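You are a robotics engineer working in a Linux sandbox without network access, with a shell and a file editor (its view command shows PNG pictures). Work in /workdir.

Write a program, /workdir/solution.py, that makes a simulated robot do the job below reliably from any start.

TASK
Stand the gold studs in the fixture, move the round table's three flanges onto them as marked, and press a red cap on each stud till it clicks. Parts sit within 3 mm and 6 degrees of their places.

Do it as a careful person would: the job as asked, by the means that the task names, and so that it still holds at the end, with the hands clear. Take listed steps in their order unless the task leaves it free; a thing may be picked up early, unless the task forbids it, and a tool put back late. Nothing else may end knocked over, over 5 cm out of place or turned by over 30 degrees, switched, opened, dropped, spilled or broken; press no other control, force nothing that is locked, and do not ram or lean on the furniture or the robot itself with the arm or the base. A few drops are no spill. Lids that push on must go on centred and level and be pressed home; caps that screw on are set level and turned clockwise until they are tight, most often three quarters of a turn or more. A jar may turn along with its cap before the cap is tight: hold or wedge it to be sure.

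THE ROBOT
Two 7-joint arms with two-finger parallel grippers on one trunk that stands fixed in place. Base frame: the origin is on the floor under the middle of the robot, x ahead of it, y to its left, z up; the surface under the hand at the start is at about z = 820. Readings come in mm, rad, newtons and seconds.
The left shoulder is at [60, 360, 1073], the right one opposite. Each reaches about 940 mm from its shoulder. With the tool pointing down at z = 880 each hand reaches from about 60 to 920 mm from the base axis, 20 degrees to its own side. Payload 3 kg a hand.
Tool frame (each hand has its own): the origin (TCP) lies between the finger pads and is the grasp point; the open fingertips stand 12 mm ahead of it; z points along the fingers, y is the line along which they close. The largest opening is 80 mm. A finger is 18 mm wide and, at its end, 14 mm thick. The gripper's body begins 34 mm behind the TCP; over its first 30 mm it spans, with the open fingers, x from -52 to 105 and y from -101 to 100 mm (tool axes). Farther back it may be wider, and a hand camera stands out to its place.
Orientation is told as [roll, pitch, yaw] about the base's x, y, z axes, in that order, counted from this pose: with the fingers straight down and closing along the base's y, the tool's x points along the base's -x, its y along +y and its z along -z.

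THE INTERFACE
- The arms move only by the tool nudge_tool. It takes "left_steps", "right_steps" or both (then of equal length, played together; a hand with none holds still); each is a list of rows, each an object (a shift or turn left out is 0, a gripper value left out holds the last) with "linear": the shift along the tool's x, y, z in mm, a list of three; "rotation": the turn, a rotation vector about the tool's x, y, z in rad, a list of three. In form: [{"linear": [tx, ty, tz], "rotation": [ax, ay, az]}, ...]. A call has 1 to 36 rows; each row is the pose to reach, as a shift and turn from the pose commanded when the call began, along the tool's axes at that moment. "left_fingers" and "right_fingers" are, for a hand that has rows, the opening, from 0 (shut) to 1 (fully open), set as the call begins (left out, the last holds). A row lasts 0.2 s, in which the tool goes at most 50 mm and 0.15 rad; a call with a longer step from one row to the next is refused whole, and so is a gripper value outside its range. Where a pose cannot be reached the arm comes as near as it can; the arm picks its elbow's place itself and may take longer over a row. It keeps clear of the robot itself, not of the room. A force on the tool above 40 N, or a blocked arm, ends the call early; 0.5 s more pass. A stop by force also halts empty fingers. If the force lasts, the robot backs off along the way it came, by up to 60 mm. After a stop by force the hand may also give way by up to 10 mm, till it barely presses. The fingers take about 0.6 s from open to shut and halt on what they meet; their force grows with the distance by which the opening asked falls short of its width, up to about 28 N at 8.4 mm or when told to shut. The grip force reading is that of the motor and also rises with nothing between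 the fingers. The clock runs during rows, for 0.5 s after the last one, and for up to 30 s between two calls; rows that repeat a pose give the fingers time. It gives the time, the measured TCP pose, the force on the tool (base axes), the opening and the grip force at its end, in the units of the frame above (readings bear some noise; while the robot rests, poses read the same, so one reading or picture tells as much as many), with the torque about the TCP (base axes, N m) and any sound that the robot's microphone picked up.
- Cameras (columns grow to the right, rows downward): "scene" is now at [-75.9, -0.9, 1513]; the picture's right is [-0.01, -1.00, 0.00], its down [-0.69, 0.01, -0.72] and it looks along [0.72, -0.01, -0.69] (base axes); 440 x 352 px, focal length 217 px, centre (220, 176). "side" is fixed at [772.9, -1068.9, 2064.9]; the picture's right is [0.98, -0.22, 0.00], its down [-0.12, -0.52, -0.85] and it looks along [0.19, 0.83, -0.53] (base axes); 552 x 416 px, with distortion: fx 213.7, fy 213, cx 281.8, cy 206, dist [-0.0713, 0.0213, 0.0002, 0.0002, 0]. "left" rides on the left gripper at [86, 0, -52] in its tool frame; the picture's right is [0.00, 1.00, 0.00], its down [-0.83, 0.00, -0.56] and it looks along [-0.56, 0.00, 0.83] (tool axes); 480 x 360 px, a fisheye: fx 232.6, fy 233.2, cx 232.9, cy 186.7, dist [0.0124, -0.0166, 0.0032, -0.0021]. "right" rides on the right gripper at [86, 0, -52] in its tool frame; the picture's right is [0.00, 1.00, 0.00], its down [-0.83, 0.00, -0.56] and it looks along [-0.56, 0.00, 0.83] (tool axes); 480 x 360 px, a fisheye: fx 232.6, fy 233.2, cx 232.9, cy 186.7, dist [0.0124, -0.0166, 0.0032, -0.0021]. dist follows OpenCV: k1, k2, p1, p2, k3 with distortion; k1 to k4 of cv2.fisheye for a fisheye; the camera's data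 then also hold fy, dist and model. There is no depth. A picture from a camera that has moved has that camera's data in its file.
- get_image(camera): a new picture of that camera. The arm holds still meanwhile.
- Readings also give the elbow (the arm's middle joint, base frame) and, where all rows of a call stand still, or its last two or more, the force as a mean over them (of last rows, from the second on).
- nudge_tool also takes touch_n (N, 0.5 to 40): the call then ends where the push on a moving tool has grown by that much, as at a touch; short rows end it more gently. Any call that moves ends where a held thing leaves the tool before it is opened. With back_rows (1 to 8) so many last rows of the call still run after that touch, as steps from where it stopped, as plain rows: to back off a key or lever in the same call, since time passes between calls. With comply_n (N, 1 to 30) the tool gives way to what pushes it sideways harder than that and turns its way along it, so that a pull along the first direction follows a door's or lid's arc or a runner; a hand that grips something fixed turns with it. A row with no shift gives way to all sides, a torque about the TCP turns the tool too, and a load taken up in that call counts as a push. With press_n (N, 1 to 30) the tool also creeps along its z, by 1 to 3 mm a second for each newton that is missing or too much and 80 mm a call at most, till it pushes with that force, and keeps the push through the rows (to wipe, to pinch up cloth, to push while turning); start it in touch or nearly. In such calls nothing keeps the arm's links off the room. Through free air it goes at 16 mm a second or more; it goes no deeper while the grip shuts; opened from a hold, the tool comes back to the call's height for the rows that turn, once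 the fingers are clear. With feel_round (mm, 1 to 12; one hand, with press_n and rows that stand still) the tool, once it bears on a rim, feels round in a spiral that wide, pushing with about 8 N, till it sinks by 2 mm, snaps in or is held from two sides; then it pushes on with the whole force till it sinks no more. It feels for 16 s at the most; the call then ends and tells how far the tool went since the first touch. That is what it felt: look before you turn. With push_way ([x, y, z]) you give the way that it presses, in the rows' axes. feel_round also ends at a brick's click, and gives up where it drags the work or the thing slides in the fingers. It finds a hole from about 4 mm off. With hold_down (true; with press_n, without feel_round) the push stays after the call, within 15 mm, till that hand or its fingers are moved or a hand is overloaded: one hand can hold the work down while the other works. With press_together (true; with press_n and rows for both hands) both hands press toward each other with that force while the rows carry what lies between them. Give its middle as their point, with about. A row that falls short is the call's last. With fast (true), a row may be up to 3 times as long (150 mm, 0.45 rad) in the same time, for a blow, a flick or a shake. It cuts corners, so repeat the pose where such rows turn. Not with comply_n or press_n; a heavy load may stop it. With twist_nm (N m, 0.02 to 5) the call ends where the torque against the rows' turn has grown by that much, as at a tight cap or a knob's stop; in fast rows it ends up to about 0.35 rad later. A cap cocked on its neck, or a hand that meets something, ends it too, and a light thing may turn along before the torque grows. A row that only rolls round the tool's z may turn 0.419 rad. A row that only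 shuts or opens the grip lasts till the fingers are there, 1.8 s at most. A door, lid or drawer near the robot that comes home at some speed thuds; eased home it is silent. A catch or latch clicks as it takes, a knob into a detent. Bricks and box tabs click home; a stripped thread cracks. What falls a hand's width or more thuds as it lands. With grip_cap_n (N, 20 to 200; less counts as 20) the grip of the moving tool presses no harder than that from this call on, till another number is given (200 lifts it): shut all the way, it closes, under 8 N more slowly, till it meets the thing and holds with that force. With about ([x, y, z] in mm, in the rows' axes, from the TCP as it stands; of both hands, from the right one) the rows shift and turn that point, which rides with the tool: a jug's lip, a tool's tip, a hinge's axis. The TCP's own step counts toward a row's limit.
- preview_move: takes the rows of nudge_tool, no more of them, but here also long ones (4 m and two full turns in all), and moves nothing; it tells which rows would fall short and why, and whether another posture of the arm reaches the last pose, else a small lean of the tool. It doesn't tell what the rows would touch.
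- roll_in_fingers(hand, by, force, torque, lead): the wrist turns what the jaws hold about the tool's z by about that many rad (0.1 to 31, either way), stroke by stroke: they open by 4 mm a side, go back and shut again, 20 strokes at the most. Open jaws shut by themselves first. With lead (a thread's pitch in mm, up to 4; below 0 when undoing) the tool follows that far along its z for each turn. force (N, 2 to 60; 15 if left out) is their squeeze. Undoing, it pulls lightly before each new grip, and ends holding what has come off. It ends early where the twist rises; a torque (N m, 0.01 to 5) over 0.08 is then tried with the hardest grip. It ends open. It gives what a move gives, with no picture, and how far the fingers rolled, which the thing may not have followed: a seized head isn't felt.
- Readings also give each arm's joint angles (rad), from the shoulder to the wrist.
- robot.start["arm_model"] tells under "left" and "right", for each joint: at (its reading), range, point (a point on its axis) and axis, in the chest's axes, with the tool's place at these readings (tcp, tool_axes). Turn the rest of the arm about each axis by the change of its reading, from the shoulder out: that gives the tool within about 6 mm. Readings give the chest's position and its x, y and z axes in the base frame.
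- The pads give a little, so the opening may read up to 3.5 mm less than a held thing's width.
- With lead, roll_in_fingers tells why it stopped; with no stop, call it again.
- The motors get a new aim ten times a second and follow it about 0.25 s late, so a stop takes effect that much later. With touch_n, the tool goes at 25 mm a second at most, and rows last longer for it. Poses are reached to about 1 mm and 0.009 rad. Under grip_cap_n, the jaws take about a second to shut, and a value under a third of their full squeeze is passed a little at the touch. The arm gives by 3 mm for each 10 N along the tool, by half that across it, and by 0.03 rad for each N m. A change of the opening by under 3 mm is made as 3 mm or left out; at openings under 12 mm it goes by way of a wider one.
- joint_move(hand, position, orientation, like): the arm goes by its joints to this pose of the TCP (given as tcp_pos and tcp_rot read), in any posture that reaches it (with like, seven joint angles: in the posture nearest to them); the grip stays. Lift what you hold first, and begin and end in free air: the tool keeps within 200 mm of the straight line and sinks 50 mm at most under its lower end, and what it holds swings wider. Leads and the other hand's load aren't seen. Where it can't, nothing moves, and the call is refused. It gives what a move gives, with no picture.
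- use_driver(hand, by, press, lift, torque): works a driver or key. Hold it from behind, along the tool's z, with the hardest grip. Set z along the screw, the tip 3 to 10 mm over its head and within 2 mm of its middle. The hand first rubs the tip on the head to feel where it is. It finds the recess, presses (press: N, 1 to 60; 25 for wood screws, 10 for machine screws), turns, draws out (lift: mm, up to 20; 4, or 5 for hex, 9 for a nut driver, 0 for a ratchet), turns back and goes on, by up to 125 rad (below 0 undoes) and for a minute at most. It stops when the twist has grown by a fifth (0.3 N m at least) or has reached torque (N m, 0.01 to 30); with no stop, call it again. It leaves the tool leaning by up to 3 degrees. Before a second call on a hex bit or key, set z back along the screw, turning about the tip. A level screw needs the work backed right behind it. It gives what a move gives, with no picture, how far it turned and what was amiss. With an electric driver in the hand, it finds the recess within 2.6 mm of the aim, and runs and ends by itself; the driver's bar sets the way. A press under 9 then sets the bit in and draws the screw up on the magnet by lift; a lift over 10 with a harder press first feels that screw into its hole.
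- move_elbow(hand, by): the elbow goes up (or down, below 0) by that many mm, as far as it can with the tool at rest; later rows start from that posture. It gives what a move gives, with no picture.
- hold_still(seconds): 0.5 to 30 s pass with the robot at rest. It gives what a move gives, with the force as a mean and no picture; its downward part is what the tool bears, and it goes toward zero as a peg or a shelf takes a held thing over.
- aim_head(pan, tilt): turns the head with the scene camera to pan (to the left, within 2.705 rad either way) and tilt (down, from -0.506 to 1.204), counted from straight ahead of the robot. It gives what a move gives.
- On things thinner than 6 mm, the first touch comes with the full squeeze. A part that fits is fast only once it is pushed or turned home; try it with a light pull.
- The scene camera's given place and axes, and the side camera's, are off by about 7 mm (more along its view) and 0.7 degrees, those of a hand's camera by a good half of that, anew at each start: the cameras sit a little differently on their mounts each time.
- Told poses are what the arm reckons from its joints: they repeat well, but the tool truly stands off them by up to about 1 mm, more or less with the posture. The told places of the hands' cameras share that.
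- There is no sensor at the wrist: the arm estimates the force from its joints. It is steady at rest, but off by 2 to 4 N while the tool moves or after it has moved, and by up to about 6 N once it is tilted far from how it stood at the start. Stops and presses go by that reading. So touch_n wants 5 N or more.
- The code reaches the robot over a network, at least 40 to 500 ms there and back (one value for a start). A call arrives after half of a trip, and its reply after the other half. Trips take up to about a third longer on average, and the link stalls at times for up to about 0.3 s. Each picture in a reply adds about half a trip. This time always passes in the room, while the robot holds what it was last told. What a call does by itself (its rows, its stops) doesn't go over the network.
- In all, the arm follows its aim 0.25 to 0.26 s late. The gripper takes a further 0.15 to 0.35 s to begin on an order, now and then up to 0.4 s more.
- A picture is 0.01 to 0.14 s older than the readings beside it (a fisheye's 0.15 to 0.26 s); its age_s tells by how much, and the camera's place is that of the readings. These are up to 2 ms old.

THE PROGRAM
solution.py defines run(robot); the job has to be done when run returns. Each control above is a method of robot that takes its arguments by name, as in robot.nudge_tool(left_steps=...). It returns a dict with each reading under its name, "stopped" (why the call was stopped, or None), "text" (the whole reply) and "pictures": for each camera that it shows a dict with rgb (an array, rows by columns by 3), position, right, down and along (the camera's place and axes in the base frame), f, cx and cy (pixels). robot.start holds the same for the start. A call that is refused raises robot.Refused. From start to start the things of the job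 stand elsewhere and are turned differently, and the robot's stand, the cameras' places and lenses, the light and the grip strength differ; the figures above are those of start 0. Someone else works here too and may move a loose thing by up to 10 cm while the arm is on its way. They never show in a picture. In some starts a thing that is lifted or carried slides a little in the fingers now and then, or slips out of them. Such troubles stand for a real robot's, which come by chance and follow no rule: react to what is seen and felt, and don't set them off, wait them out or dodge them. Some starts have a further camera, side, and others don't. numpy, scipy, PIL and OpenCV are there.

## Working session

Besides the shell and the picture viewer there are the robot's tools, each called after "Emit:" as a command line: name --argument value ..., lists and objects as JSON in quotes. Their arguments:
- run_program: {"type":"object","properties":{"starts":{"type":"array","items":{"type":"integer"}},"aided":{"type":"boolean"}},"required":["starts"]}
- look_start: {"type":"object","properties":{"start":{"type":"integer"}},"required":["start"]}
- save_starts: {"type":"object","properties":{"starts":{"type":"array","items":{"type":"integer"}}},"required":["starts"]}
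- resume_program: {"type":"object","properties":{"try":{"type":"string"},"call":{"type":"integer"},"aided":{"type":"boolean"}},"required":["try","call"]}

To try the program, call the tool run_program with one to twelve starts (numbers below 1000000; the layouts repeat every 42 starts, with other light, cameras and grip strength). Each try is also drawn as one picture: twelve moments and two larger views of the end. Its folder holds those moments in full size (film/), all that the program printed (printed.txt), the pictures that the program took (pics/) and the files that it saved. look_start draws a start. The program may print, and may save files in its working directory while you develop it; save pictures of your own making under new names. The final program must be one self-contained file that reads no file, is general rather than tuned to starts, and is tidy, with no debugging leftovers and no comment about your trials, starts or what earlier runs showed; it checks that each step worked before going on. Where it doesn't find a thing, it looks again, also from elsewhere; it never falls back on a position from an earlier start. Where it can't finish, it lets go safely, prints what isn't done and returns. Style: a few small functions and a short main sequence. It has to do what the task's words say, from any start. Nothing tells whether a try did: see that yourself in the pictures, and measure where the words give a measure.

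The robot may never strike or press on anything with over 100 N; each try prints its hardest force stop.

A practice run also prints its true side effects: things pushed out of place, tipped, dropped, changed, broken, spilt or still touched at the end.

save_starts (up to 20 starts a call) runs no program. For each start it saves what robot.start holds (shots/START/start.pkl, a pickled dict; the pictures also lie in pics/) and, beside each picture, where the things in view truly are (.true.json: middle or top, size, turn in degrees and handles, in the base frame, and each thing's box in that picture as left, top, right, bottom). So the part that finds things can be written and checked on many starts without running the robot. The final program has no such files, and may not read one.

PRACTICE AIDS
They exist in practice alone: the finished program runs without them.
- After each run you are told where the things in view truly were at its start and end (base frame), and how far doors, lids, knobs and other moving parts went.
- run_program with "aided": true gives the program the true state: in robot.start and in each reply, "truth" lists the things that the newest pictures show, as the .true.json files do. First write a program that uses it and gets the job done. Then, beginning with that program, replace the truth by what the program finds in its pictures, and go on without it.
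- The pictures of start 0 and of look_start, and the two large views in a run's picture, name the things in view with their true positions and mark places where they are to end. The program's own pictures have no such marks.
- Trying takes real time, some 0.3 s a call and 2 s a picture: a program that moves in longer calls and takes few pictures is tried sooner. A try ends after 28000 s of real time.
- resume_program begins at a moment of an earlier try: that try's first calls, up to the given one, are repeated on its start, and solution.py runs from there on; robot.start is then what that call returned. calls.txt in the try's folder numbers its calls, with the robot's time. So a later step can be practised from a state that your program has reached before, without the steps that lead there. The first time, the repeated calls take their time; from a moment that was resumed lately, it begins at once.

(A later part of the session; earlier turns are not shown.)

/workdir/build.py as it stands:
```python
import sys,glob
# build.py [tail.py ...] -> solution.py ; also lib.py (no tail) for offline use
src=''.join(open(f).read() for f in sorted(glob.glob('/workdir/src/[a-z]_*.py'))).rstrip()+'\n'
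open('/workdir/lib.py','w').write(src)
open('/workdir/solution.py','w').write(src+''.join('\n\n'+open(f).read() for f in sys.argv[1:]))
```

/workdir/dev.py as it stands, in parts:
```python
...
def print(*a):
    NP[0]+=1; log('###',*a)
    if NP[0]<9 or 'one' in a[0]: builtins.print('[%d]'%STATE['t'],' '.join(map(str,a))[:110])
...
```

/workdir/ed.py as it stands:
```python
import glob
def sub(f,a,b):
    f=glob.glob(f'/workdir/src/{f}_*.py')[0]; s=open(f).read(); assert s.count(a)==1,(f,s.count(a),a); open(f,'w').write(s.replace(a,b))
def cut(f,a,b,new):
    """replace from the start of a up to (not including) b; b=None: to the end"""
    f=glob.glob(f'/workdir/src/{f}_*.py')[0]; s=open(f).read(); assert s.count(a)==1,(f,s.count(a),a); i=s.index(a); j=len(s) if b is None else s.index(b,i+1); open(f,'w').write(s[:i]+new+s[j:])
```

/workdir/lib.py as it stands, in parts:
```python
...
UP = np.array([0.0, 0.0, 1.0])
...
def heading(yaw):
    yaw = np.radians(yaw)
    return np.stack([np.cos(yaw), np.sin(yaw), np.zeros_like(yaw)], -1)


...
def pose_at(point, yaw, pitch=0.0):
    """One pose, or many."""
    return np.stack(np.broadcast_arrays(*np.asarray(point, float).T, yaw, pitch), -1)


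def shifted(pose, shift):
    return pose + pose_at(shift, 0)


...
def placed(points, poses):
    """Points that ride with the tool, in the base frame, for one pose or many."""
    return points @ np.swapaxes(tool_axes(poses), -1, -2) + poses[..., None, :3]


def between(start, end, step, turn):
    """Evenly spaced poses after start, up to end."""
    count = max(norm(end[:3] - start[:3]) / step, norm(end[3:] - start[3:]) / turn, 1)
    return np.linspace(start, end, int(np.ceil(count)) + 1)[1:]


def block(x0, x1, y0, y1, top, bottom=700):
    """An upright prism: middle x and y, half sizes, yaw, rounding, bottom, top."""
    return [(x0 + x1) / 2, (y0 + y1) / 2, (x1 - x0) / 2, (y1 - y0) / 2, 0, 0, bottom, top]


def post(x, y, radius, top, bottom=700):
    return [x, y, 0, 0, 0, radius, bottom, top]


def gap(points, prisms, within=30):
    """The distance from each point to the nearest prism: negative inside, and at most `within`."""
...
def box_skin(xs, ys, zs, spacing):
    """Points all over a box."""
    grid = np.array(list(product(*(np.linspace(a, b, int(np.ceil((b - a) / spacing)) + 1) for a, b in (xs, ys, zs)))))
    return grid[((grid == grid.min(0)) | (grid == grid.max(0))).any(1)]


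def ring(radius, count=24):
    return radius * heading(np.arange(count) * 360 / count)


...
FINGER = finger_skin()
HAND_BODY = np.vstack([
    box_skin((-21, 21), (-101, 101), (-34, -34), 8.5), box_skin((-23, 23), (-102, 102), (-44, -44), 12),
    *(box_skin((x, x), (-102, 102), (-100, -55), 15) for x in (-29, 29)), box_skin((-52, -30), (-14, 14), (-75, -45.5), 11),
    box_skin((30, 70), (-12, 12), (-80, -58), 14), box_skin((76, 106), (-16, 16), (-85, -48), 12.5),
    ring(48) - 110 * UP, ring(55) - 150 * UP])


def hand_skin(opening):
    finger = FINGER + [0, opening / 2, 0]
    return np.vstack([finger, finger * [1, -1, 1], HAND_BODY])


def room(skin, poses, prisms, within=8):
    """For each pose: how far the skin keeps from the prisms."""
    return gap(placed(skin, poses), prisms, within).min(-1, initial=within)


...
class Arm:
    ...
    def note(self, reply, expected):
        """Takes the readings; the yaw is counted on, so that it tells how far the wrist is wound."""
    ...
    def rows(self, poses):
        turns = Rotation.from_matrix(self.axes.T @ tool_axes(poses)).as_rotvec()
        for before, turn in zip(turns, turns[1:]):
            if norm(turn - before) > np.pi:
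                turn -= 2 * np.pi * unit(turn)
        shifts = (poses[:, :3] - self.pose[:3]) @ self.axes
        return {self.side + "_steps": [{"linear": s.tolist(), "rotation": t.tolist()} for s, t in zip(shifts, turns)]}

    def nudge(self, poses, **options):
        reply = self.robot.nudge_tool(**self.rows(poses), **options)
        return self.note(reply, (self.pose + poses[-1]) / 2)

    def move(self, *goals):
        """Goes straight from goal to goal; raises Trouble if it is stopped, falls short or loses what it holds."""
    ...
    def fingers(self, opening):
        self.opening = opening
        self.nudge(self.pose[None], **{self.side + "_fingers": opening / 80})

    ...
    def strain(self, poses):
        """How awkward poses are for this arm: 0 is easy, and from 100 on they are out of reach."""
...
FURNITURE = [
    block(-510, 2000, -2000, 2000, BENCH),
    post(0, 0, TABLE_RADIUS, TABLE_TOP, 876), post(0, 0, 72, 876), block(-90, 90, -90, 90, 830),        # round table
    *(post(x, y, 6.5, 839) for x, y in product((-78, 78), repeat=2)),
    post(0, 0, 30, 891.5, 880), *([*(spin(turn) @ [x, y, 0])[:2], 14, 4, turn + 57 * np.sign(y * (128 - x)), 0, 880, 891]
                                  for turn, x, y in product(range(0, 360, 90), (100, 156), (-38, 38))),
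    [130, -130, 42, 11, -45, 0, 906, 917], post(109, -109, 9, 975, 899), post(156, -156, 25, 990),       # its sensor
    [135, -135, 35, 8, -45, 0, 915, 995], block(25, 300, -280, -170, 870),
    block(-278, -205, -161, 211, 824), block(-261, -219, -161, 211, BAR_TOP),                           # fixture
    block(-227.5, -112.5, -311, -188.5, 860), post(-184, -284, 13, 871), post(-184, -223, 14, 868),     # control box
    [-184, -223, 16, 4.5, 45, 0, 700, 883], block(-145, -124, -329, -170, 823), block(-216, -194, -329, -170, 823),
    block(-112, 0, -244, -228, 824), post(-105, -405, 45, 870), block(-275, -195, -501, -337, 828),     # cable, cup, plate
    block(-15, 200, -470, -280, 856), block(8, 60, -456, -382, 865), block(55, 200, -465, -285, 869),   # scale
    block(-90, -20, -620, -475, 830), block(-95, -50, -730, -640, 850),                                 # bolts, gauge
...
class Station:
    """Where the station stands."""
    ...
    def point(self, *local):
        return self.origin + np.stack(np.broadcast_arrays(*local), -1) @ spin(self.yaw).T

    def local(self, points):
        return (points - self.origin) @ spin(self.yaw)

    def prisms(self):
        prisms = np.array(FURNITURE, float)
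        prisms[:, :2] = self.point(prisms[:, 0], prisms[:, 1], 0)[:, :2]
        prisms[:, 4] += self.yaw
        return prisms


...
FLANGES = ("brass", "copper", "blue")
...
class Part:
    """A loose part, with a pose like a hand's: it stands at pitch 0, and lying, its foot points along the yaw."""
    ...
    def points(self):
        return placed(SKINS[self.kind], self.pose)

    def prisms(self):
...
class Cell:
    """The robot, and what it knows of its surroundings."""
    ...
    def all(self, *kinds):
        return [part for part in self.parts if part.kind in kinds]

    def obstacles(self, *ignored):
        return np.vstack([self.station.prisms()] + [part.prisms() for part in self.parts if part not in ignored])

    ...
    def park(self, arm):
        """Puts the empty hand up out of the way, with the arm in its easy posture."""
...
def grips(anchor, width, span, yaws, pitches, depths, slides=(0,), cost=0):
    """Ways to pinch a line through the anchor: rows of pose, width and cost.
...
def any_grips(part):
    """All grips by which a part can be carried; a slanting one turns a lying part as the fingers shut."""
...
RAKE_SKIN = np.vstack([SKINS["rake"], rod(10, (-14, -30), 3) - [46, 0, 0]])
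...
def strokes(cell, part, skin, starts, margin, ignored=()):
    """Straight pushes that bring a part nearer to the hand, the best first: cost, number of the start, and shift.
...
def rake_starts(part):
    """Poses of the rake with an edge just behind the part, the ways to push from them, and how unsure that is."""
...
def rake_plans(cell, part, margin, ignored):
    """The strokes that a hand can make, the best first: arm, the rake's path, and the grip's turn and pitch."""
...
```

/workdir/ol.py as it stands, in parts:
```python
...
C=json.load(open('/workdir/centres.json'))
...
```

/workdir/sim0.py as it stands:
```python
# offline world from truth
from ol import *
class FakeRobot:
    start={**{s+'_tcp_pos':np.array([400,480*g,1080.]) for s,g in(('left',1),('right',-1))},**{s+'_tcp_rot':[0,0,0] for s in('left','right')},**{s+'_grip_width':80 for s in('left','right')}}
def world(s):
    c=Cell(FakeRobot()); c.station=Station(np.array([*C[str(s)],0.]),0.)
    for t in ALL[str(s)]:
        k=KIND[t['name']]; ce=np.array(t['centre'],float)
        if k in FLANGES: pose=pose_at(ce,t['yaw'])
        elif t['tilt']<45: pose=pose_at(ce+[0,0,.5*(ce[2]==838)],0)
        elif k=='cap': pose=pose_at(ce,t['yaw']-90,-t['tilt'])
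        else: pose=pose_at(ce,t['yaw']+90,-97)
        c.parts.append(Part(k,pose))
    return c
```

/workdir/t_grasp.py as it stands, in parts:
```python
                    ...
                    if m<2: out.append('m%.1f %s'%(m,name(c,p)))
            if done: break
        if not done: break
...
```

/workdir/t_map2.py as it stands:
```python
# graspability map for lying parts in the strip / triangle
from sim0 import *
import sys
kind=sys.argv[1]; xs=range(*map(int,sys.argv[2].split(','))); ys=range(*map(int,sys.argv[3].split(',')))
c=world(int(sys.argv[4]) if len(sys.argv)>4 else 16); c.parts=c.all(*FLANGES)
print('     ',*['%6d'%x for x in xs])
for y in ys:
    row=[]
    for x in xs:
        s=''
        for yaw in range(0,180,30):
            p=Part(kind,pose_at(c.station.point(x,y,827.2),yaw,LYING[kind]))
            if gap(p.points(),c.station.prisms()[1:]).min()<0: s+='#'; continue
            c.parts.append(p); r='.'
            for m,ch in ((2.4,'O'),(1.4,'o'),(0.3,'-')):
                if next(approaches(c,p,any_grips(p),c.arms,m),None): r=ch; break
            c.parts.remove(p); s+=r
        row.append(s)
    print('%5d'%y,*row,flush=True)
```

View /workdir/v/m1.png

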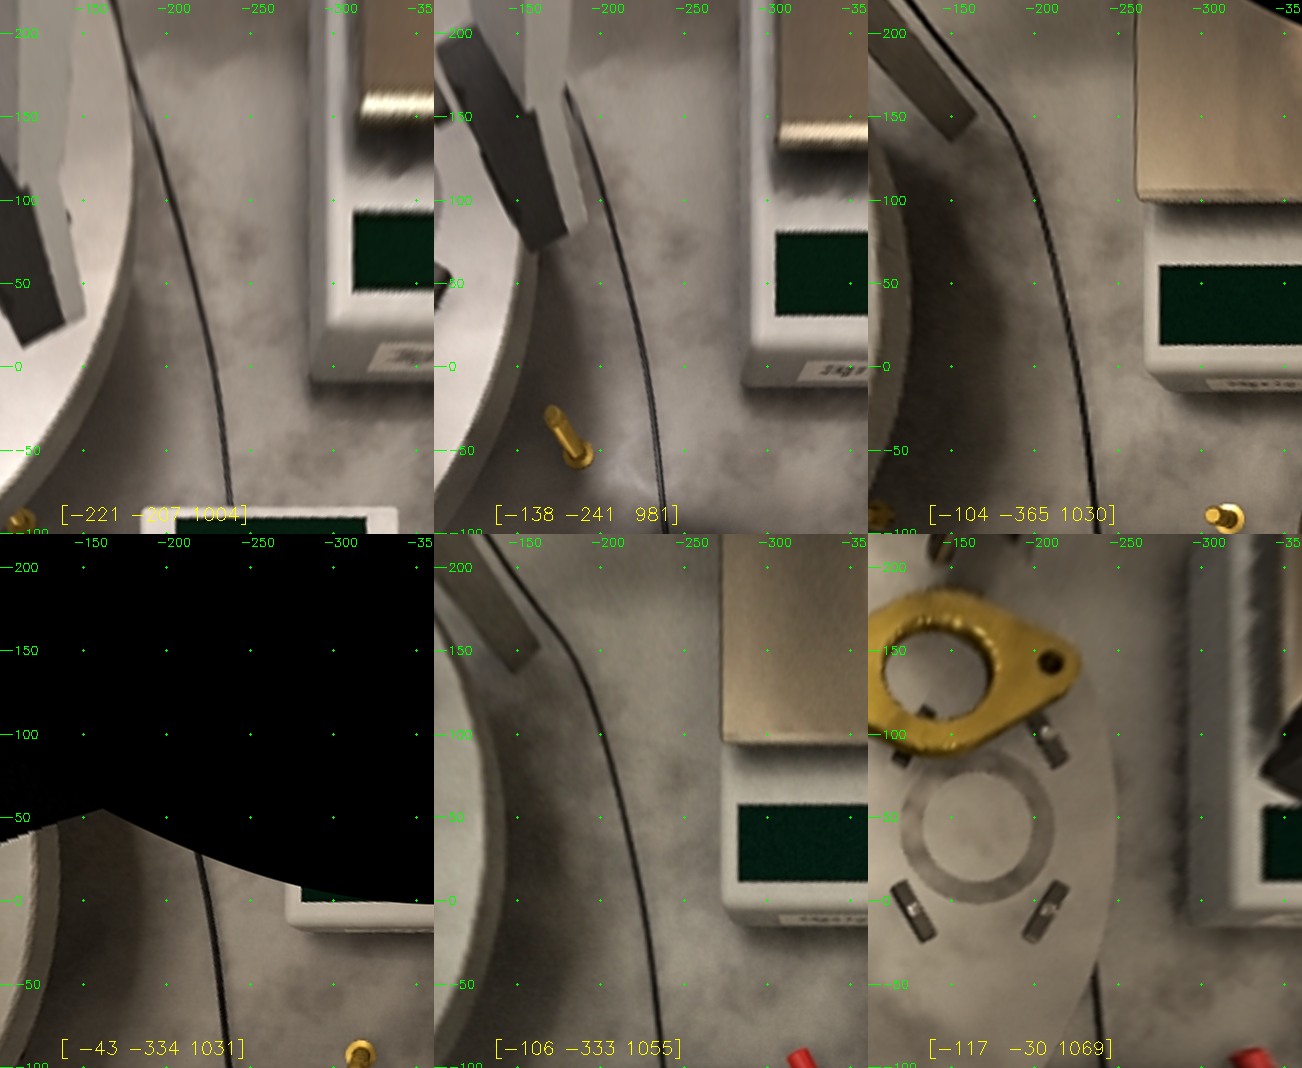

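```bash
cd /workdir && pkill -f t_grasp.py; python - <<'EOF'
from ed import *
sub('d','''    [135, -135, 35, 8, -45, 0, 915, 995], block(25, 300, -280, -170, 870),
''','''    [135, -135, 35, 8, -45, 0, 915, 995],
''')
sub('d','''    block(-112, 0, -244, -228, 824), post(-105, -405, 45, 870), block(-275, -195, -501, -337, 828),     # cable, cup, plate
''','''    [-81, -237, 32, 3.5, 4, 0, 700, 824], [0, -227, 51, 4, 10, 0, 700, 824],                            # its cable
    post(-105, -405, 45, 870), block(-275, -195, -501, -337, 828),                                      # cup, plate
''')
EOF
python build.py dev.py; (timeout 400 python t_map2.py cap -90,-9,20 -185,-220,-15 > /tmp/m0.txt &); cat > t_x.py <<'EOF'
from sim0 import *
import cProfile,pstats,signal
c=world(40); c.rake=Part('rake',pose_at([0,0,823],0))
for p in c.all('stud','cap'):
    x,y,_=c.station.local(p.centre); print(p.kind,p.lying,int(x),int(y),int(np.hypot(x,y)),p.pose[3])
    if np.hypot(x,y)>200: c.parts.remove(p)
def alarm(*a): raise TimeoutError
signal.signal(signal.SIGALRM,alarm)
left=c.all('stud','cap')
for m,ig in ((5,()),(2,()),(2,left)):
  for p in left:
    t=time.time(); st=strokes(c,p,RAKE_SKIN,rake_starts(p),m,ig); t1=time.time(); signal.alarm(40)
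    try: o=next(rake_plans(c,p,m,ig),None)
    except TimeoutError: o='timeout'
    signal.alarm(0)
    print(m,len(ig),c.station.local(p.centre),len(st),len({k for _,k,_ in st}),'%.0f %.0f'%(t1-t,time.time()-t1),o if o in(None,'timeout') else (o[1][-1]-o[1][-2])[:2],flush=True)
EOF
timeout 500 python t_x.py; cat /tmp/m0.txt
```

```text
stud False -87 -121 149 0.0
stud False -244 -216 325 0.0
stud False -157 -523 546 0.0
stud False -176 -468 500 0.0
stud False -241 -586 633 0.0
cap True -150 -580 599 -100.0
cap True -251 -625 673 -21.0
cap True -138 -491 510 -182.0
cap True -152 -336 368 -229.0
cap True -172 -114 206 -165.0
cap True -122 -121 171 87.0
stud False -115 -38 121 0.0
5 0 [ -87.  -121.   838.5] 597 376 0 4 [-22.55   8.21]
5 0 [-122. -121.  827.] 92 42 0 1 [  0. -32.]
5 0 [-115.   -38.   838.5] 939 187 0 1 [  0. -64.]
2 0 [ -87.  -121.   838.5] 746 448 0 3 [-22.55   8.21]
2 0 [-122. -121.  827.] 126 56 0 1 [  0. -32.]
2 0 [-115.   -38.   838.5] 1285 237 0 1 [  0. -64.]
2 3 [ -87.  -121.   838.5] 3795 627 1 2 [-103.92   60.  ]
2 3 [-122. -121.  827.] 2987 635 1 5 [  0. -32.]
2 3 [-115.   -38.   838.5] 2574 306 1 1 [   0. -112.]
         -90    -70    -50    -30    -10
 -185 ------ ..-... ...... ...... ......
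```

```bash
cd /workdir && sed -i "s/            if done: break\$/            if done: break\n            if '-v' in sys.argv: print('  no',m,'%.0fs'%(time.time()-t),out[-1:],flush=True)/" t_grasp.py && timeout 240 python t_grasp.py 40, -v 2>&1 | cut -c1-200 | tail -40; cat /tmp/m0.txt
```

```text
Traceback (most recent call last):
  File "/workdir/t_grasp.py", line 5, in <module>
    for s in [int(a) for a in sys.argv[1].split(',')] if ',' in sys.argv[1] else range(int(sys.argv[1]),42,2):
              ~~~^^^
ValueError: invalid literal for int() with base 10: ''
         -90    -70    -50    -30    -10
 -185 ------ ..-... ...... ...... ......
 -200 ...... --O--- ...... ...... ......
```

```bash
cd /workdir && sed -i "s/for a in sys.argv\[1\].split(',')\]/for a in sys.argv[1].split(',') if a]/" t_grasp.py && timeout 200 python t_grasp.py 40, -v 2>&1 | cut -c1-160 | tail -40; cat /tmp/m0.txt; grep -n "300, -280" lib.py
```

```text
  no 2.4 1s []
  no 1.4 1s []
  no shove 3s []
  no 2.4 4s ['R5 capL(-122,-121)->(-122,-148) p35 1s']
  no 1.4 4s ['R5 capL(-122,-121)->(-122,-148) p35 1s']
  no shove 6s ['R5 capL(-122,-121)->(-122,-148) p35 1s']
  no 2.4 16s ['R5 stud(-87,-121)->(-104,-114) p18 6s']
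  no 1.4 16s ['R5 stud(-87,-121)->(-104,-114) p18 6s']
  no shove 19s ['R5 stud(-87,-121)->(-104,-114) p18 6s']
  no 2.4 28s ['R5 stud(-104,-114)->(-108,-124) p35 5s']
  no 1.4 28s ['R5 stud(-104,-114)->(-108,-124) p35 5s']
  no shove 31s ['R5 stud(-104,-114)->(-108,-124) p35 5s']
  no 2.4 42s ['R5 stud(-108,-124)->(-118,-119) p45 9s']
  no 1.4 42s ['R5 stud(-108,-124)->(-118,-119) p45 9s']
  no shove 45s ['R5 stud(-108,-124)->(-118,-119) p45 9s']
  no 2.4 50s ['R5 stud(-115,-38)->d(-115,-97) p45 1s']
  no 1.4 50s ['R5 stud(-115,-38)->d(-115,-97) p45 1s']
  no shove 52s ['R5 stud(-115,-38)->d(-115,-97) p45 1s']
  no rake5 56s ['R5 stud(-115,-38)->d(-115,-97) p45 1s']
  no 2.4 60s ['R2 capL(-122,-148)->(-129,-139) p35 3s']
  no 1.4 60s ['R2 capL(-122,-148)->(-129,-139) p35 3s']
  no shove 62s ['R2 capL(-122,-148)->(-129,-139) p35 3s']
  no rake5 65s ['R2 capL(-122,-148)->(-129,-139) p35 3s']
  no rake2 71s ['R2 capL(-122,-148)->(-129,-139) p35 3s']
  no 0.3 71s ['R2 capL(-122,-148)->(-129,-139) p35 3s']
  no 2.4 95s ['R2i stud(-118,-119)->(-136,-116) p18 8s']
  no 1.4 95s ['R2i stud(-118,-119)->(-136,-116) p18 8s']
  no shove 97s ['R2i stud(-118,-119)->(-136,-116) p18 8s']
  no 2.4 101s ['R5 stud(-115,-97)->(-124,-113) p45 1s']
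  no 1.4 101s ['R5 stud(-115,-97)->(-124,-113) p45 1s']
  no shove 103s ['R5 stud(-115,-97)->(-124,-113) p45 1s']
  no rake5 105s ['R5 stud(-115,-97)->(-124,-113) p45 1s']
  no rake2 111s ['R5 stud(-115,-97)->(-124,-113) p45 1s']
  no 0.3 111s ['R5 stud(-115,-97)->(-124,-113) p45 1s']
40 116s R5 capL(-122,-121)->(-122,-148) p35 1s ; R5 stud(-87,-121)->(-104,-114) p18 6s ; R5 stud(-104,-114)->(-108,-124) p35 5s ; R5 stud(-108,-124)->(-118,-119
         -90    -70    -50    -30    -10
 -185 ------ ..-... ...... ...... ......
 -200 ...... --O--- ...... ...... ......
 -215 ...... -oO--. ...... ...... ..####
```

```bash
cd /workdir && cat > t_x.py <<'EOF'
from sim0 import *
import collections
print(collections.Counter(tuple(C[str(s)]) for s in range(42)))
c=world(16); c.parts=c.all(*FLANGES); print(c.station.origin)
for x,y,yaw in ((-50,-200,60),(-30,-210,90),(-70,-200,150),(-90,-200,60),(-90,-215,90),(-163,-176,0)):
    p=Part('cap',pose_at(c.station.point(x,y,827),yaw,-90)); rows=any_grips(p); P=c.obstacles()
    rm=np.array([room(hand_skin(r[5]+6),r[:5],P[1:],6) for r in rows[::2]]); rows=rows[::2]
    st=np.minimum(*(a.strain(rows[:,:5]) for a in c.arms))
    for name,sel in (('any',st<1e9),('reach',st<100)):
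        k=np.flatnonzero(sel)[np.argmax(rm[sel])]; r=rows[k]
        g=[gap(placed(hand_skin(r[5]+6),r[:5]),P[i:i+1]).min() for i in range(1,len(P))]
        print((x,y,yaw),name,'room %.1f strain %.0f'%(rm[k],st[k]),np.r_[c.station.local(r[:3]),r[3:6]].round(),[(FURNITURE[i+1][:2] if i+1<len(FURNITURE) else 'part',round(float(g[i]),1)) for i in np.argsort(g)[:3]])
EOF
timeout 500 python t_x.py
```

```text
Counter({(815.0, 275.0): 7, (865.0, 325.0): 4, (765.0, 225.0): 3, (865.0, 175.0): 3, (715, 275): 3, (865.0, 225.0): 3, (765.0, 325.0): 3, (715, 175): 2, (865, 275): 2, (815.0, 375.0): 1, (765, 175): 1, (765.0, 125.0): 1, (815.0, 75.0): 1, (865.0, 125.0): 1, (765, 275): 1, (915.0, 275.0): 1, (815.0, 175.0): 1, (915.0, 125.0): 1, (815.0, 125.0): 1, (915.0, 225.0): 1, (915.0, 325.0): 1})
[865. 225.   0.]
(-50, -200, 60) any room 5.0 strain 146 [ -51. -203.  839.  248.   17.   18.] [([-170.0, -249.75], 5.0), ('part', 6.0), ([0, 0], 6.8)]
(-50, -200, 60) reach room 0.3 strain 74 [ -49. -197.  838.   68.  -24.   18.] [([-170.0, -249.75], 0.3), ('part', 0.5), ('part', 3.9)]
(-30, -210, 90) any room 5.0 strain 219 [ -30. -207.  839.  262.   17.   18.] [([-170.0, -249.75], 5.0), ([0, -227], 8.2), ([0, 0], 9.0)]
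(-30, -210, 90) reach room -0.3 strain 98 [ -30. -210.  838.   68.  -24.   24.] [([0, -227], -0.3), ([-170.0, -249.75], 0.3), ([92.5, -375.0], 4.4)]
(-70, -200, 150) any room 0.6 strain 109 [ -68. -194.  837.  248.   17.   26.] [([-170.0, -249.75], 0.6), ('part', 4.1), ([0, 0], 5.5)]
(-70, -200, 150) reach room 0.6 strain 95 [ -67. -195.  838.  240.   22.   26.] [([-170.0, -249.75], 0.6), ('part', 3.2), ([0, 0], 5.5)]
(-90, -200, 60) any room -0.7 strain 27 [ -84. -194.  838.  225.   22.   20.] [([0, 0], -0.7), ([-170.0, -249.75], 0.1), ('part', 2.2)]
(-90, -200, 60) reach room -0.7 strain 27 [ -84. -194.  838.  225.   22.   20.] [([0, 0], -0.7), ([-170.0, -249.75], 0.1), ('part', 2.2)]
(-90, -215, 90) any room -2.1 strain 35 [ -83. -210.  838.   38.  -12.   28.] [([0, 0], -2.1), ([-170.0, -249.75], -1.5), ('part', -1.1)]
(-90, -215, 90) reach room -2.1 strain 35 [ -83. -210.  838.   38.  -12.   28.] [([0, 0], -2.1), ([-170.0, -249.75], -1.5), ('part', -1.1)]
(-163, -176, 0) any room -3.2 strain 0 [-161. -170.  837.  255.    6.   28.] [([-170.0, -249.75], -3.2), ('part', -2.7), ([-184, -223], -1.8)]
(-163, -176, 0) reach room -3.2 strain 0 [-161. -170.  837.  255.    6.   28.] [([-170.0, -249.75], -3.2), ('part', -2.7), ([-184, -223], -1.8)]
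```

```bash
cd /workdir && cat > t_probe.py <<'EOF'
def run(robot):
    cell=Cell(robot); cell.station=S=Station(np.array([765.,125,0]),0.); a=cell.left
    cell.park(cell.right); A=133
    def at(r,z,yaw,p): return pose_at(S.point(*(r*heading(A))[:2],z),yaw,p)
    a.move(at(262,1000,A-90,0)); a.fingers(24)
    P=S.prisms()[1:2]
    def probe(start,goal,name):
        a.move(shifted(start,(960-start[2])*UP),start)
        r=a.nudge(between(a.pose,goal,1.0,3)[:36],touch_n=5)
        r2=a.note(robot.hold_still(seconds=0.5),a.pose); l=S.local(a.pose[:3])
        print(name,'stop' if r['stopped'] else 'free','r %.1f z %.1f p %.1f'%(np.hypot(*l[:2]),l[2],a.pose[4]),'F',np.round(r2['left_contact_force'],1),'model room %.1f'%room(hand_skin(a.width),a.pose,P,20))
        a.move(start,shifted(start,(960-start[2])*UP))
    for r,p in ((262,0),(284,0),(262,17),(284,17),(262,24),(262,-17),(240,17)):
        z=888-(34*np.cos(np.radians(p))-21*abs(np.sin(np.radians(p))))
        probe(at(r,z+6,A-90,p),at(r,z-14,A-90,p),f'down r{r} p{p}')
    a.move(at(262,1000,A,0))
    for p in (0,12,17,22,30):
        probe(at(228-p*0.7,839,A,p),at(228-p*0.7-35,839,A,p),f'side p{p}')
    cell.park(a)
EOF
python build.py t_probe.py
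```

```text
(no output)
```

Emit:
run_program --starts '[8]' --aided true

```text
start 8: the program crashed; ended at 14 s after 8 calls; force stops 1, the hardest at 40 N; side effects: pass tray is still touched; picture: runs/026_start8/film.png
truly, at the start (base frame, mm): gold stud middle [619.0, -465.0, 838.0], turned 21.0 degrees; gold stud middle [490.0, -393.0, 838.0], turned -43.0 degrees; gold stud middle [664.0, 32.0, 838.0], turned 101.0 degrees; gold stud middle [676.0, -63.0, 838.0], turned 63.0 degrees; gold stud middle [635.0, -364.0, 838.0], turned 165.0 degrees; gold stud middle [586.0, -419.0, 838.0], turned 135.0 degrees; brass flange middle [806.0, 25.0, 891.0], turned -145.0 degrees; copper flange middle [765.0, 253.0, 891.0], turned -180.0 degrees; blue flange middle [635.0, 152.0, 894.0], turned -90.0 degrees; red thread cap middle [573.0, -471.0, 827.0], turned -155.0 degrees; red thread cap middle [487.0, -98.0, 827.0], turned -172.0 degrees; red thread cap middle [582.0, 33.0, 827.0], turned 40.0 degrees; red thread cap middle [517.0, -173.0, 827.0], turned -19.0 degrees; red thread cap middle [587.0, -299.0, 827.0], turned -120.0 degrees; red thread cap middle [590.0, -266.0, 827.0], turned -77.0 degrees; small round table middle [765.0, 125.0, 882.0], turned to -0.0 degrees (shut 0.0, open 360.0)
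truly, at the end (base frame, mm): gold stud middle [619.0, -465.0, 838.0], turned 21.0 degrees; gold stud middle [490.0, -393.0, 838.0], turned -43.0 degrees; gold stud middle [664.0, 32.0, 838.0], turned 101.0 degrees; gold stud middle [676.0, -63.0, 838.0], turned 63.0 degrees; gold stud middle [635.0, -364.0, 838.0], turned 165.0 degrees; gold stud middle [586.0, -419.0, 838.0], turned 135.0 degrees; brass flange middle [806.0, 25.0, 891.0], turned -145.0 degrees; copper flange middle [765.0, 253.0, 891.0], turned 180.0 degrees; blue flange middle [635.0, 152.0, 894.0], turned -90.0 degrees; red thread cap middle [573.0, -471.0, 827.0], turned -155.0 degrees; red thread cap middle [487.0, -98.0, 827.0], turned -172.0 degrees; red thread cap middle [582.0, 33.0, 827.0], turned 40.0 degrees; red thread cap middle [517.0, -173.0, 827.0], turned -19.0 degrees; red thread cap middle [587.0, -299.0, 827.0], turned -120.0 degrees; red thread cap middle [590.0, -266.0, 827.0], turned -77.0 degrees; zinc-plated flange middle [580.0, 477.0, 839.0], turned -172.0 degrees
truly, parts that move: small round table turns from 0 (shut) to 360 (open) degrees: -0 at the start, -0 to -0 on the way, -0 at the end
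down r262 p0 stop r 261.6 z 853.1 p 0.0 F [-0.6 -0.8  2.6] model room -0.9
Traceback (most recent call last):
  File "solution.py", line 1575, in run
    probe(at(r,z+6,A-90,p),at(r,z-14,A-90,p),f'down r{r} p{p}')
    ~~~~~^^^^^^^^^^^^^^^^^^^^^^^^^^^^^^^^^^^^^^^^^^^^^^^^^^^^^^
  File "solution.py", line 1568, in probe
    a.move(shifted(start,(960-start[2])*UP),start)
    ~~~~~~^^^^^^^^^^^^^^^^^^^^^^^^^^^^^^^^^^^^^^^^
  File "solution.py", line 210, in move
    raise Trouble(f"the {self.side} hand did not get there ({stopped or 'out of reach'})")
<run_path>.Trouble: the left hand did not get there (stopped in row 5 (left hand): the force on the tool passed its limit at 40 N (the readings are from after the stop); the commanded pose is now the measured one)
```

```bash
cd /workdir && python - <<'EOF'
s=open('t_probe.py').read()
s=s.replace('A=133','A=140').replace('((262,0),(284,0),(262,17),(284,17),(262,24),(262,-17),(240,17))','((284,0),(262,17),(284,17),(262,26),(262,-17))')
s=s.replace("    a.move(at(262,1000,A,0))\n","    A=152; a.move(at(262,1000,A,0))\n")
s=s.replace("        a.move(shifted(start,(960","        if room(hand_skin(a.width),np.array([start]),S.prisms()).min()<2: print(name,'skipped'); return\n        a.move(shifted(start,(960",1)
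s=s.replace("228-p*0.7,","230-p*0.7,").replace("228-p*0.7-35","230-p*0.7-35")
open('t_probe.py','w').write(s)
EOF
python build.py t_probe.py
```

```text
(no output)
```

Emit:
resume_program --try "026_start8" --call 1

```text
start 8: the program ran to its end; ended at 66 s after 29 calls; force stops 0; side effects: none; picture: runs/027_start8/film.png
truly, at the start (base frame, mm): gold stud middle [619.0, -465.0, 838.0], turned 21.0 degrees; gold stud middle [490.0, -393.0, 838.0], turned -43.0 degrees; gold stud middle [664.0, 32.0, 838.0], turned 101.0 degrees; gold stud middle [676.0, -63.0, 838.0], turned 63.0 degrees; gold stud middle [635.0, -364.0, 838.0], turned 165.0 degrees; gold stud middle [586.0, -419.0, 838.0], turned 135.0 degrees; brass flange middle [806.0, 25.0, 891.0], turned -145.0 degrees; copper flange middle [765.0, 253.0, 891.0], turned -180.0 degrees; blue flange middle [635.0, 152.0, 894.0], turned -90.0 degrees; red thread cap middle [573.0, -471.0, 827.0], turned -155.0 degrees; red thread cap middle [487.0, -98.0, 827.0], turned -172.0 degrees; red thread cap middle [582.0, 33.0, 827.0], turned 40.0 degrees; red thread cap middle [517.0, -173.0, 827.0], turned -19.0 degrees; red thread cap middle [587.0, -299.0, 827.0], turned -120.0 degrees; red thread cap middle [590.0, -266.0, 827.0], turned -77.0 degrees; small round table middle [765.0, 125.0, 882.0], turned to -0.0 degrees (shut 0.0, open 360.0)
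truly, at the end (base frame, mm): gold stud middle [619.0, -465.0, 838.0], turned 21.0 degrees; gold stud middle [490.0, -393.0, 838.0], turned -43.0 degrees; gold stud middle [664.0, 32.0, 838.0], turned 101.0 degrees; gold stud middle [676.0, -63.0, 838.0], turned 63.0 degrees; gold stud middle [635.0, -364.0, 838.0], turned 165.0 degrees; gold stud middle [586.0, -419.0, 838.0], turned 135.0 degrees; brass flange middle [806.0, 25.0, 891.0], turned -145.0 degrees; copper flange middle [765.0, 253.0, 891.0], turned 180.0 degrees; blue flange middle [635.0, 152.0, 894.0], turned -90.0 degrees; red thread cap middle [573.0, -471.0, 827.0], turned -155.0 degrees; red thread cap middle [487.0, -98.0, 827.0], turned -172.0 degrees; red thread cap middle [582.0, 33.0, 827.0], turned 40.0 degrees; red thread cap middle [517.0, -173.0, 827.0], turned -19.0 degrees; red thread cap middle [587.0, -299.0, 827.0], turned -120.0 degrees; red thread cap middle [590.0, -266.0, 827.0], turned -77.0 degrees; zinc-plated flange middle [580.0, 477.0, 839.0], turned -172.0 degrees
truly, parts that move: small round table turns from 0 (shut) to 360 (open) degrees: -0 at the start, -0 to -0 on the way, -0 at the end
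down r284 p0 stop r 284.4 z 851.7 p -0.0 F [-1.3 -0.1  1.3] model room -2.3
down r262 p17 stop r 262.2 z 858.6 p 16.9 F [-1.3 -0.1  1.3] model room -3.0
down r284 p17 stop r 284.0 z 855.0 p 17.0 F [-1.8 -0.8  3.2] model room -4.6
down r262 p26 stop r 261.3 z 862.9 p 26.3 F [-0.3  0.2  2. ] model room -3.9
down r262 p-17 stop r 261.7 z 858.8 p -16.9 F [-1.9  0.1  1.6] model room -2.8
side p0 skipped
side p12 skipped
side p17 skipped
side p22 skipped
side p30 stop r 186.4 z 839.1 p 30.0 F [-2.2 -1.7  0.7] model room -3.0
```

```bash
cd /workdir && python - <<'EOF'
s=open('t_probe.py').read()
i=s.index("    for r,p in"); j=s.index("    cell.park(a)")
s=s[:i]+'''    A=143; a.move(at(262,1000,A,0))
    for p in (10,17,23):
        probe(at(223-p*0.8,840,A,p),at(223-p*0.8-25,840,A,p),f'side p{p}')
    a.move(at(262,1000,A,0),at(262,1000,A-180,0))
    for p in (12,24):
        probe(at(226-p*0.8,840,A-180,-p),at(226-p*0.8-30,840,A-180,-p),f'side p-{p}')
'''+s[j:]
s=s.replace("S.prisms()).min()<2","S.prisms()).min()<0.5")
open('t_probe.py','w').write(s)
EOF
python build.py t_probe.py
```

```text
(no output)
```

Emit:
resume_program --try "026_start8" --call 1

```text
start 8: the program ran to its end; ended at 55 s after 23 calls; force stops 0; side effects: none; picture: runs/028_start8/film.png
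truly, at the start (base frame, mm): gold stud middle [619.0, -465.0, 838.0], turned 21.0 degrees; gold stud middle [490.0, -393.0, 838.0], turned -43.0 degrees; gold stud middle [664.0, 32.0, 838.0], turned 101.0 degrees; gold stud middle [676.0, -63.0, 838.0], turned 63.0 degrees; gold stud middle [635.0, -364.0, 838.0], turned 165.0 degrees; gold stud middle [586.0, -419.0, 838.0], turned 135.0 degrees; brass flange middle [806.0, 25.0, 891.0], turned -145.0 degrees; copper flange middle [765.0, 253.0, 891.0], turned -180.0 degrees; blue flange middle [635.0, 152.0, 894.0], turned -90.0 degrees; red thread cap middle [573.0, -471.0, 827.0], turned -155.0 degrees; red thread cap middle [487.0, -98.0, 827.0], turned -172.0 degrees; red thread cap middle [582.0, 33.0, 827.0], turned 40.0 degrees; red thread cap middle [517.0, -173.0, 827.0], turned -19.0 degrees; red thread cap middle [587.0, -299.0, 827.0], turned -120.0 degrees; red thread cap middle [590.0, -266.0, 827.0], turned -77.0 degrees; small round table middle [765.0, 125.0, 882.0], turned to -0.0 degrees (shut 0.0, open 360.0)
truly, at the end (base frame, mm): gold stud middle [619.0, -465.0, 838.0], turned 21.0 degrees; gold stud middle [490.0, -393.0, 838.0], turned -43.0 degrees; gold stud middle [664.0, 32.0, 838.0], turned 101.0 degrees; gold stud middle [676.0, -63.0, 838.0], turned 63.0 degrees; gold stud middle [635.0, -364.0, 838.0], turned 165.0 degrees; gold stud middle [586.0, -419.0, 838.0], turned 135.0 degrees; brass flange middle [806.0, 25.0, 891.0], turned -145.0 degrees; copper flange middle [765.0, 253.0, 891.0], turned 180.0 degrees; blue flange middle [635.0, 151.0, 894.0], turned -91.0 degrees; red thread cap middle [573.0, -471.0, 827.0], turned -155.0 degrees; red thread cap middle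 [487.0, -98.0, 827.0], turned -172.0 degrees; red thread cap middle [582.0, 33.0, 827.0], turned 40.0 degrees; red thread cap middle [517.0, -173.0, 827.0], turned -19.0 degrees; red thread cap middle [587.0, -299.0, 827.0], turned -120.0 degrees; red thread cap middle [590.0, -266.0, 827.0], turned -77.0 degrees; zinc-plated flange middle [580.0, 477.0, 839.0], turned -172.0 degrees
truly, parts that move: small round table turns from 0 (shut) to 360 (open) degrees: -0 at the start, -0 to -0 on the way, -0 at the end
side p10 stop r 200.9 z 840.0 p 9.8 F [ 0.1 -0.2  0.3] model room -1.1
side p17 stop r 195.7 z 840.1 p 16.9 F [-2.1  0.1 -0.4] model room -2.7
side p23 stop r 191.3 z 840.1 p 23.0 F [-3.8  0.   0.1] model room -3.6
side p-12 stop r 199.4 z 839.7 p -12.0 F [-1.7  0.3 -0.5] model room -1.3
side p-24 skipped
```

```bash
cd /workdir && python - <<'EOF'
from ed import *
cut('a','HAND_BODY = np.vstack([','def hand_skin','''HAND_BODY = np.vstack([
    *(box_skin((-x, x), (-y, y), (z, z), spacing) for x, y, z, spacing in (
        (16.5, 60, -34, 11), (14, 86, -34, 10), (10, 101, -36, 10), (17, 101, -39, 17), (19.5, 102, -45, 13))),
    *(box_skin((x, x), (-102, 102), (-100, -58), 15) for x in (-28, 28)), box_skin((-52, -30), (-14, 14), (-75, -45.5), 11),
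    box_skin((30, 70), (-12, 12), (-80, -58), 14), box_skin((76, 106), (-16, 16), (-85, -48), 12.5),
    ring(48) - 110 * UP, ring(55) - 150 * UP])


''')
EOF
python build.py dev.py; python - <<'EOF'
import sys; sys.path.insert(0,'/workdir')
from lib import *
print(len(HAND_BODY),len(FINGER))
EOF
(timeout 560 python t_map2.py cap -97,-40,14 -173,-225,-12 16 > /tmp/m0.txt &); timeout 560 python t_map2.py cap -175,-100,14 -135,-180,-13 14; sleep 20; cat /tmp/m0.txt
```

```text
599 171
        -175   -161   -147   -133   -119   -105
 -135 OOOOOO OOOOOO OOOOOO OOOOOO ...... ......
 -148 OOOOOO OOOOOO OOOOOO OOOOOO ..-..O ......
 -161 OOOOOO oooooo ooO### O##### O##OOO OO..OO
 -174 ...... ...... ###### ###### ###.## O.O.OO
         -97    -83    -69    -55    -41
 -173 OOOOOO .....o --o--. ...... ......
 -185 --oOO- ooOoOo OOOOOo ...... ......
 -197 ...... -o-o-o oOOOOO OOOOOO OOOOOO
 -209 ...... ...... OOOOOO OOOOOO OOOOOO
 -221 ...... ...... OO###O OO###O .-####
```

```bash
cd /workdir && cat > t_x.py <<'EOF'
from sim0 import *
c=world(14)
for p in c.parts: print(p.kind,p.lying,c.station.local(p.centre).round(),p.pose[3:])
p=min(c.all('cap'),key=lambda p:norm(c.station.local(p.centre)[:2]-[-163,-176]))
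P=c.obstacles(p)[1:]
out=[]
for slant in np.arange(-90,91,3.):
    across=2*abs((p.points()-p.centre)@heading(p.pose[3]+slant+90)).max()
    rows=grips(p.centre,across,(11-abs(slant)/22,0),p.pose[3]+slant+np.r_[0,180],(0,3,6,9,12,-6,-12),(5.7,3,1.5),np.arange(-12,13,1.5))
    if not len(rows): continue
    rm=room(hand_skin(across+4),rows[:,:5],P,5); k=np.argmax(rm); out.append((rm[k],slant,across,np.r_[c.station.local(rows[k,:3]),rows[k,3:5]]))
for o in sorted(out,key=lambda o:-o[0])[:8]: print(*o)
EOF
timeout 500 python t_x.py
```

```text
stud False [-125.  -74.  838.] [0. 0.]
stud False [-127. -535.  838.] [0. 0.]
stud False [-280. -555.  838.] [0. 0.]
stud True [-299. -130.  827.] [-26. -97.]
stud False [-107. -606.  838.] [0. 0.]
brass False [ 18. -84. 893.] [45.  0.]
copper False [ 13.  86. 893.] [-84.   0.]
blue False [-138.   18.  894.] [-40.   0.]
cap True [-173.  -54.  827.] [ 21. -90.]
cap True [-181. -441.  827.] [-239.  -90.]
cap True [-163. -176.  827.] [-210.  -90.]
cap True [-283. -218.  827.] [-163.  -90.]
cap True [-272. -170.  827.] [ 16. -90.]
cap True [ -97. -293.  827.] [-86. -90.]
stud True [ -88. -266.  827.] [ 86. -97.]
-1.2394867 -75.0 26.805686462372933 [-160.67 -167.31  837.37 -285.     -6.  ]
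-1.5457764 -81.0 25.894602684846543 [-159.24 -166.2   834.25 -291.      3.  ]
-1.5677338 -78.0 26.38630608905997 [-160.68 -168.87  834.25 -288.      3.  ]
-2.171692 -72.0 27.15159431233295 [-160.82 -165.73  834.25 -282.      3.  ]
-2.171692 -69.0 27.42308152956705 [-162.3  -171.56  834.25 -279.      3.  ]
-2.171692 -66.0 27.619403986483626 [-163.   -176.    834.25 -276.      3.  ]
-2.2050018 -84.0 25.331923974585713 [-158.73 -166.41  834.25 -294.      3.  ]
-2.4831543 -63.0 27.740023576874485 [-163.08 -177.5   835.05 -273.      9.  ]
```

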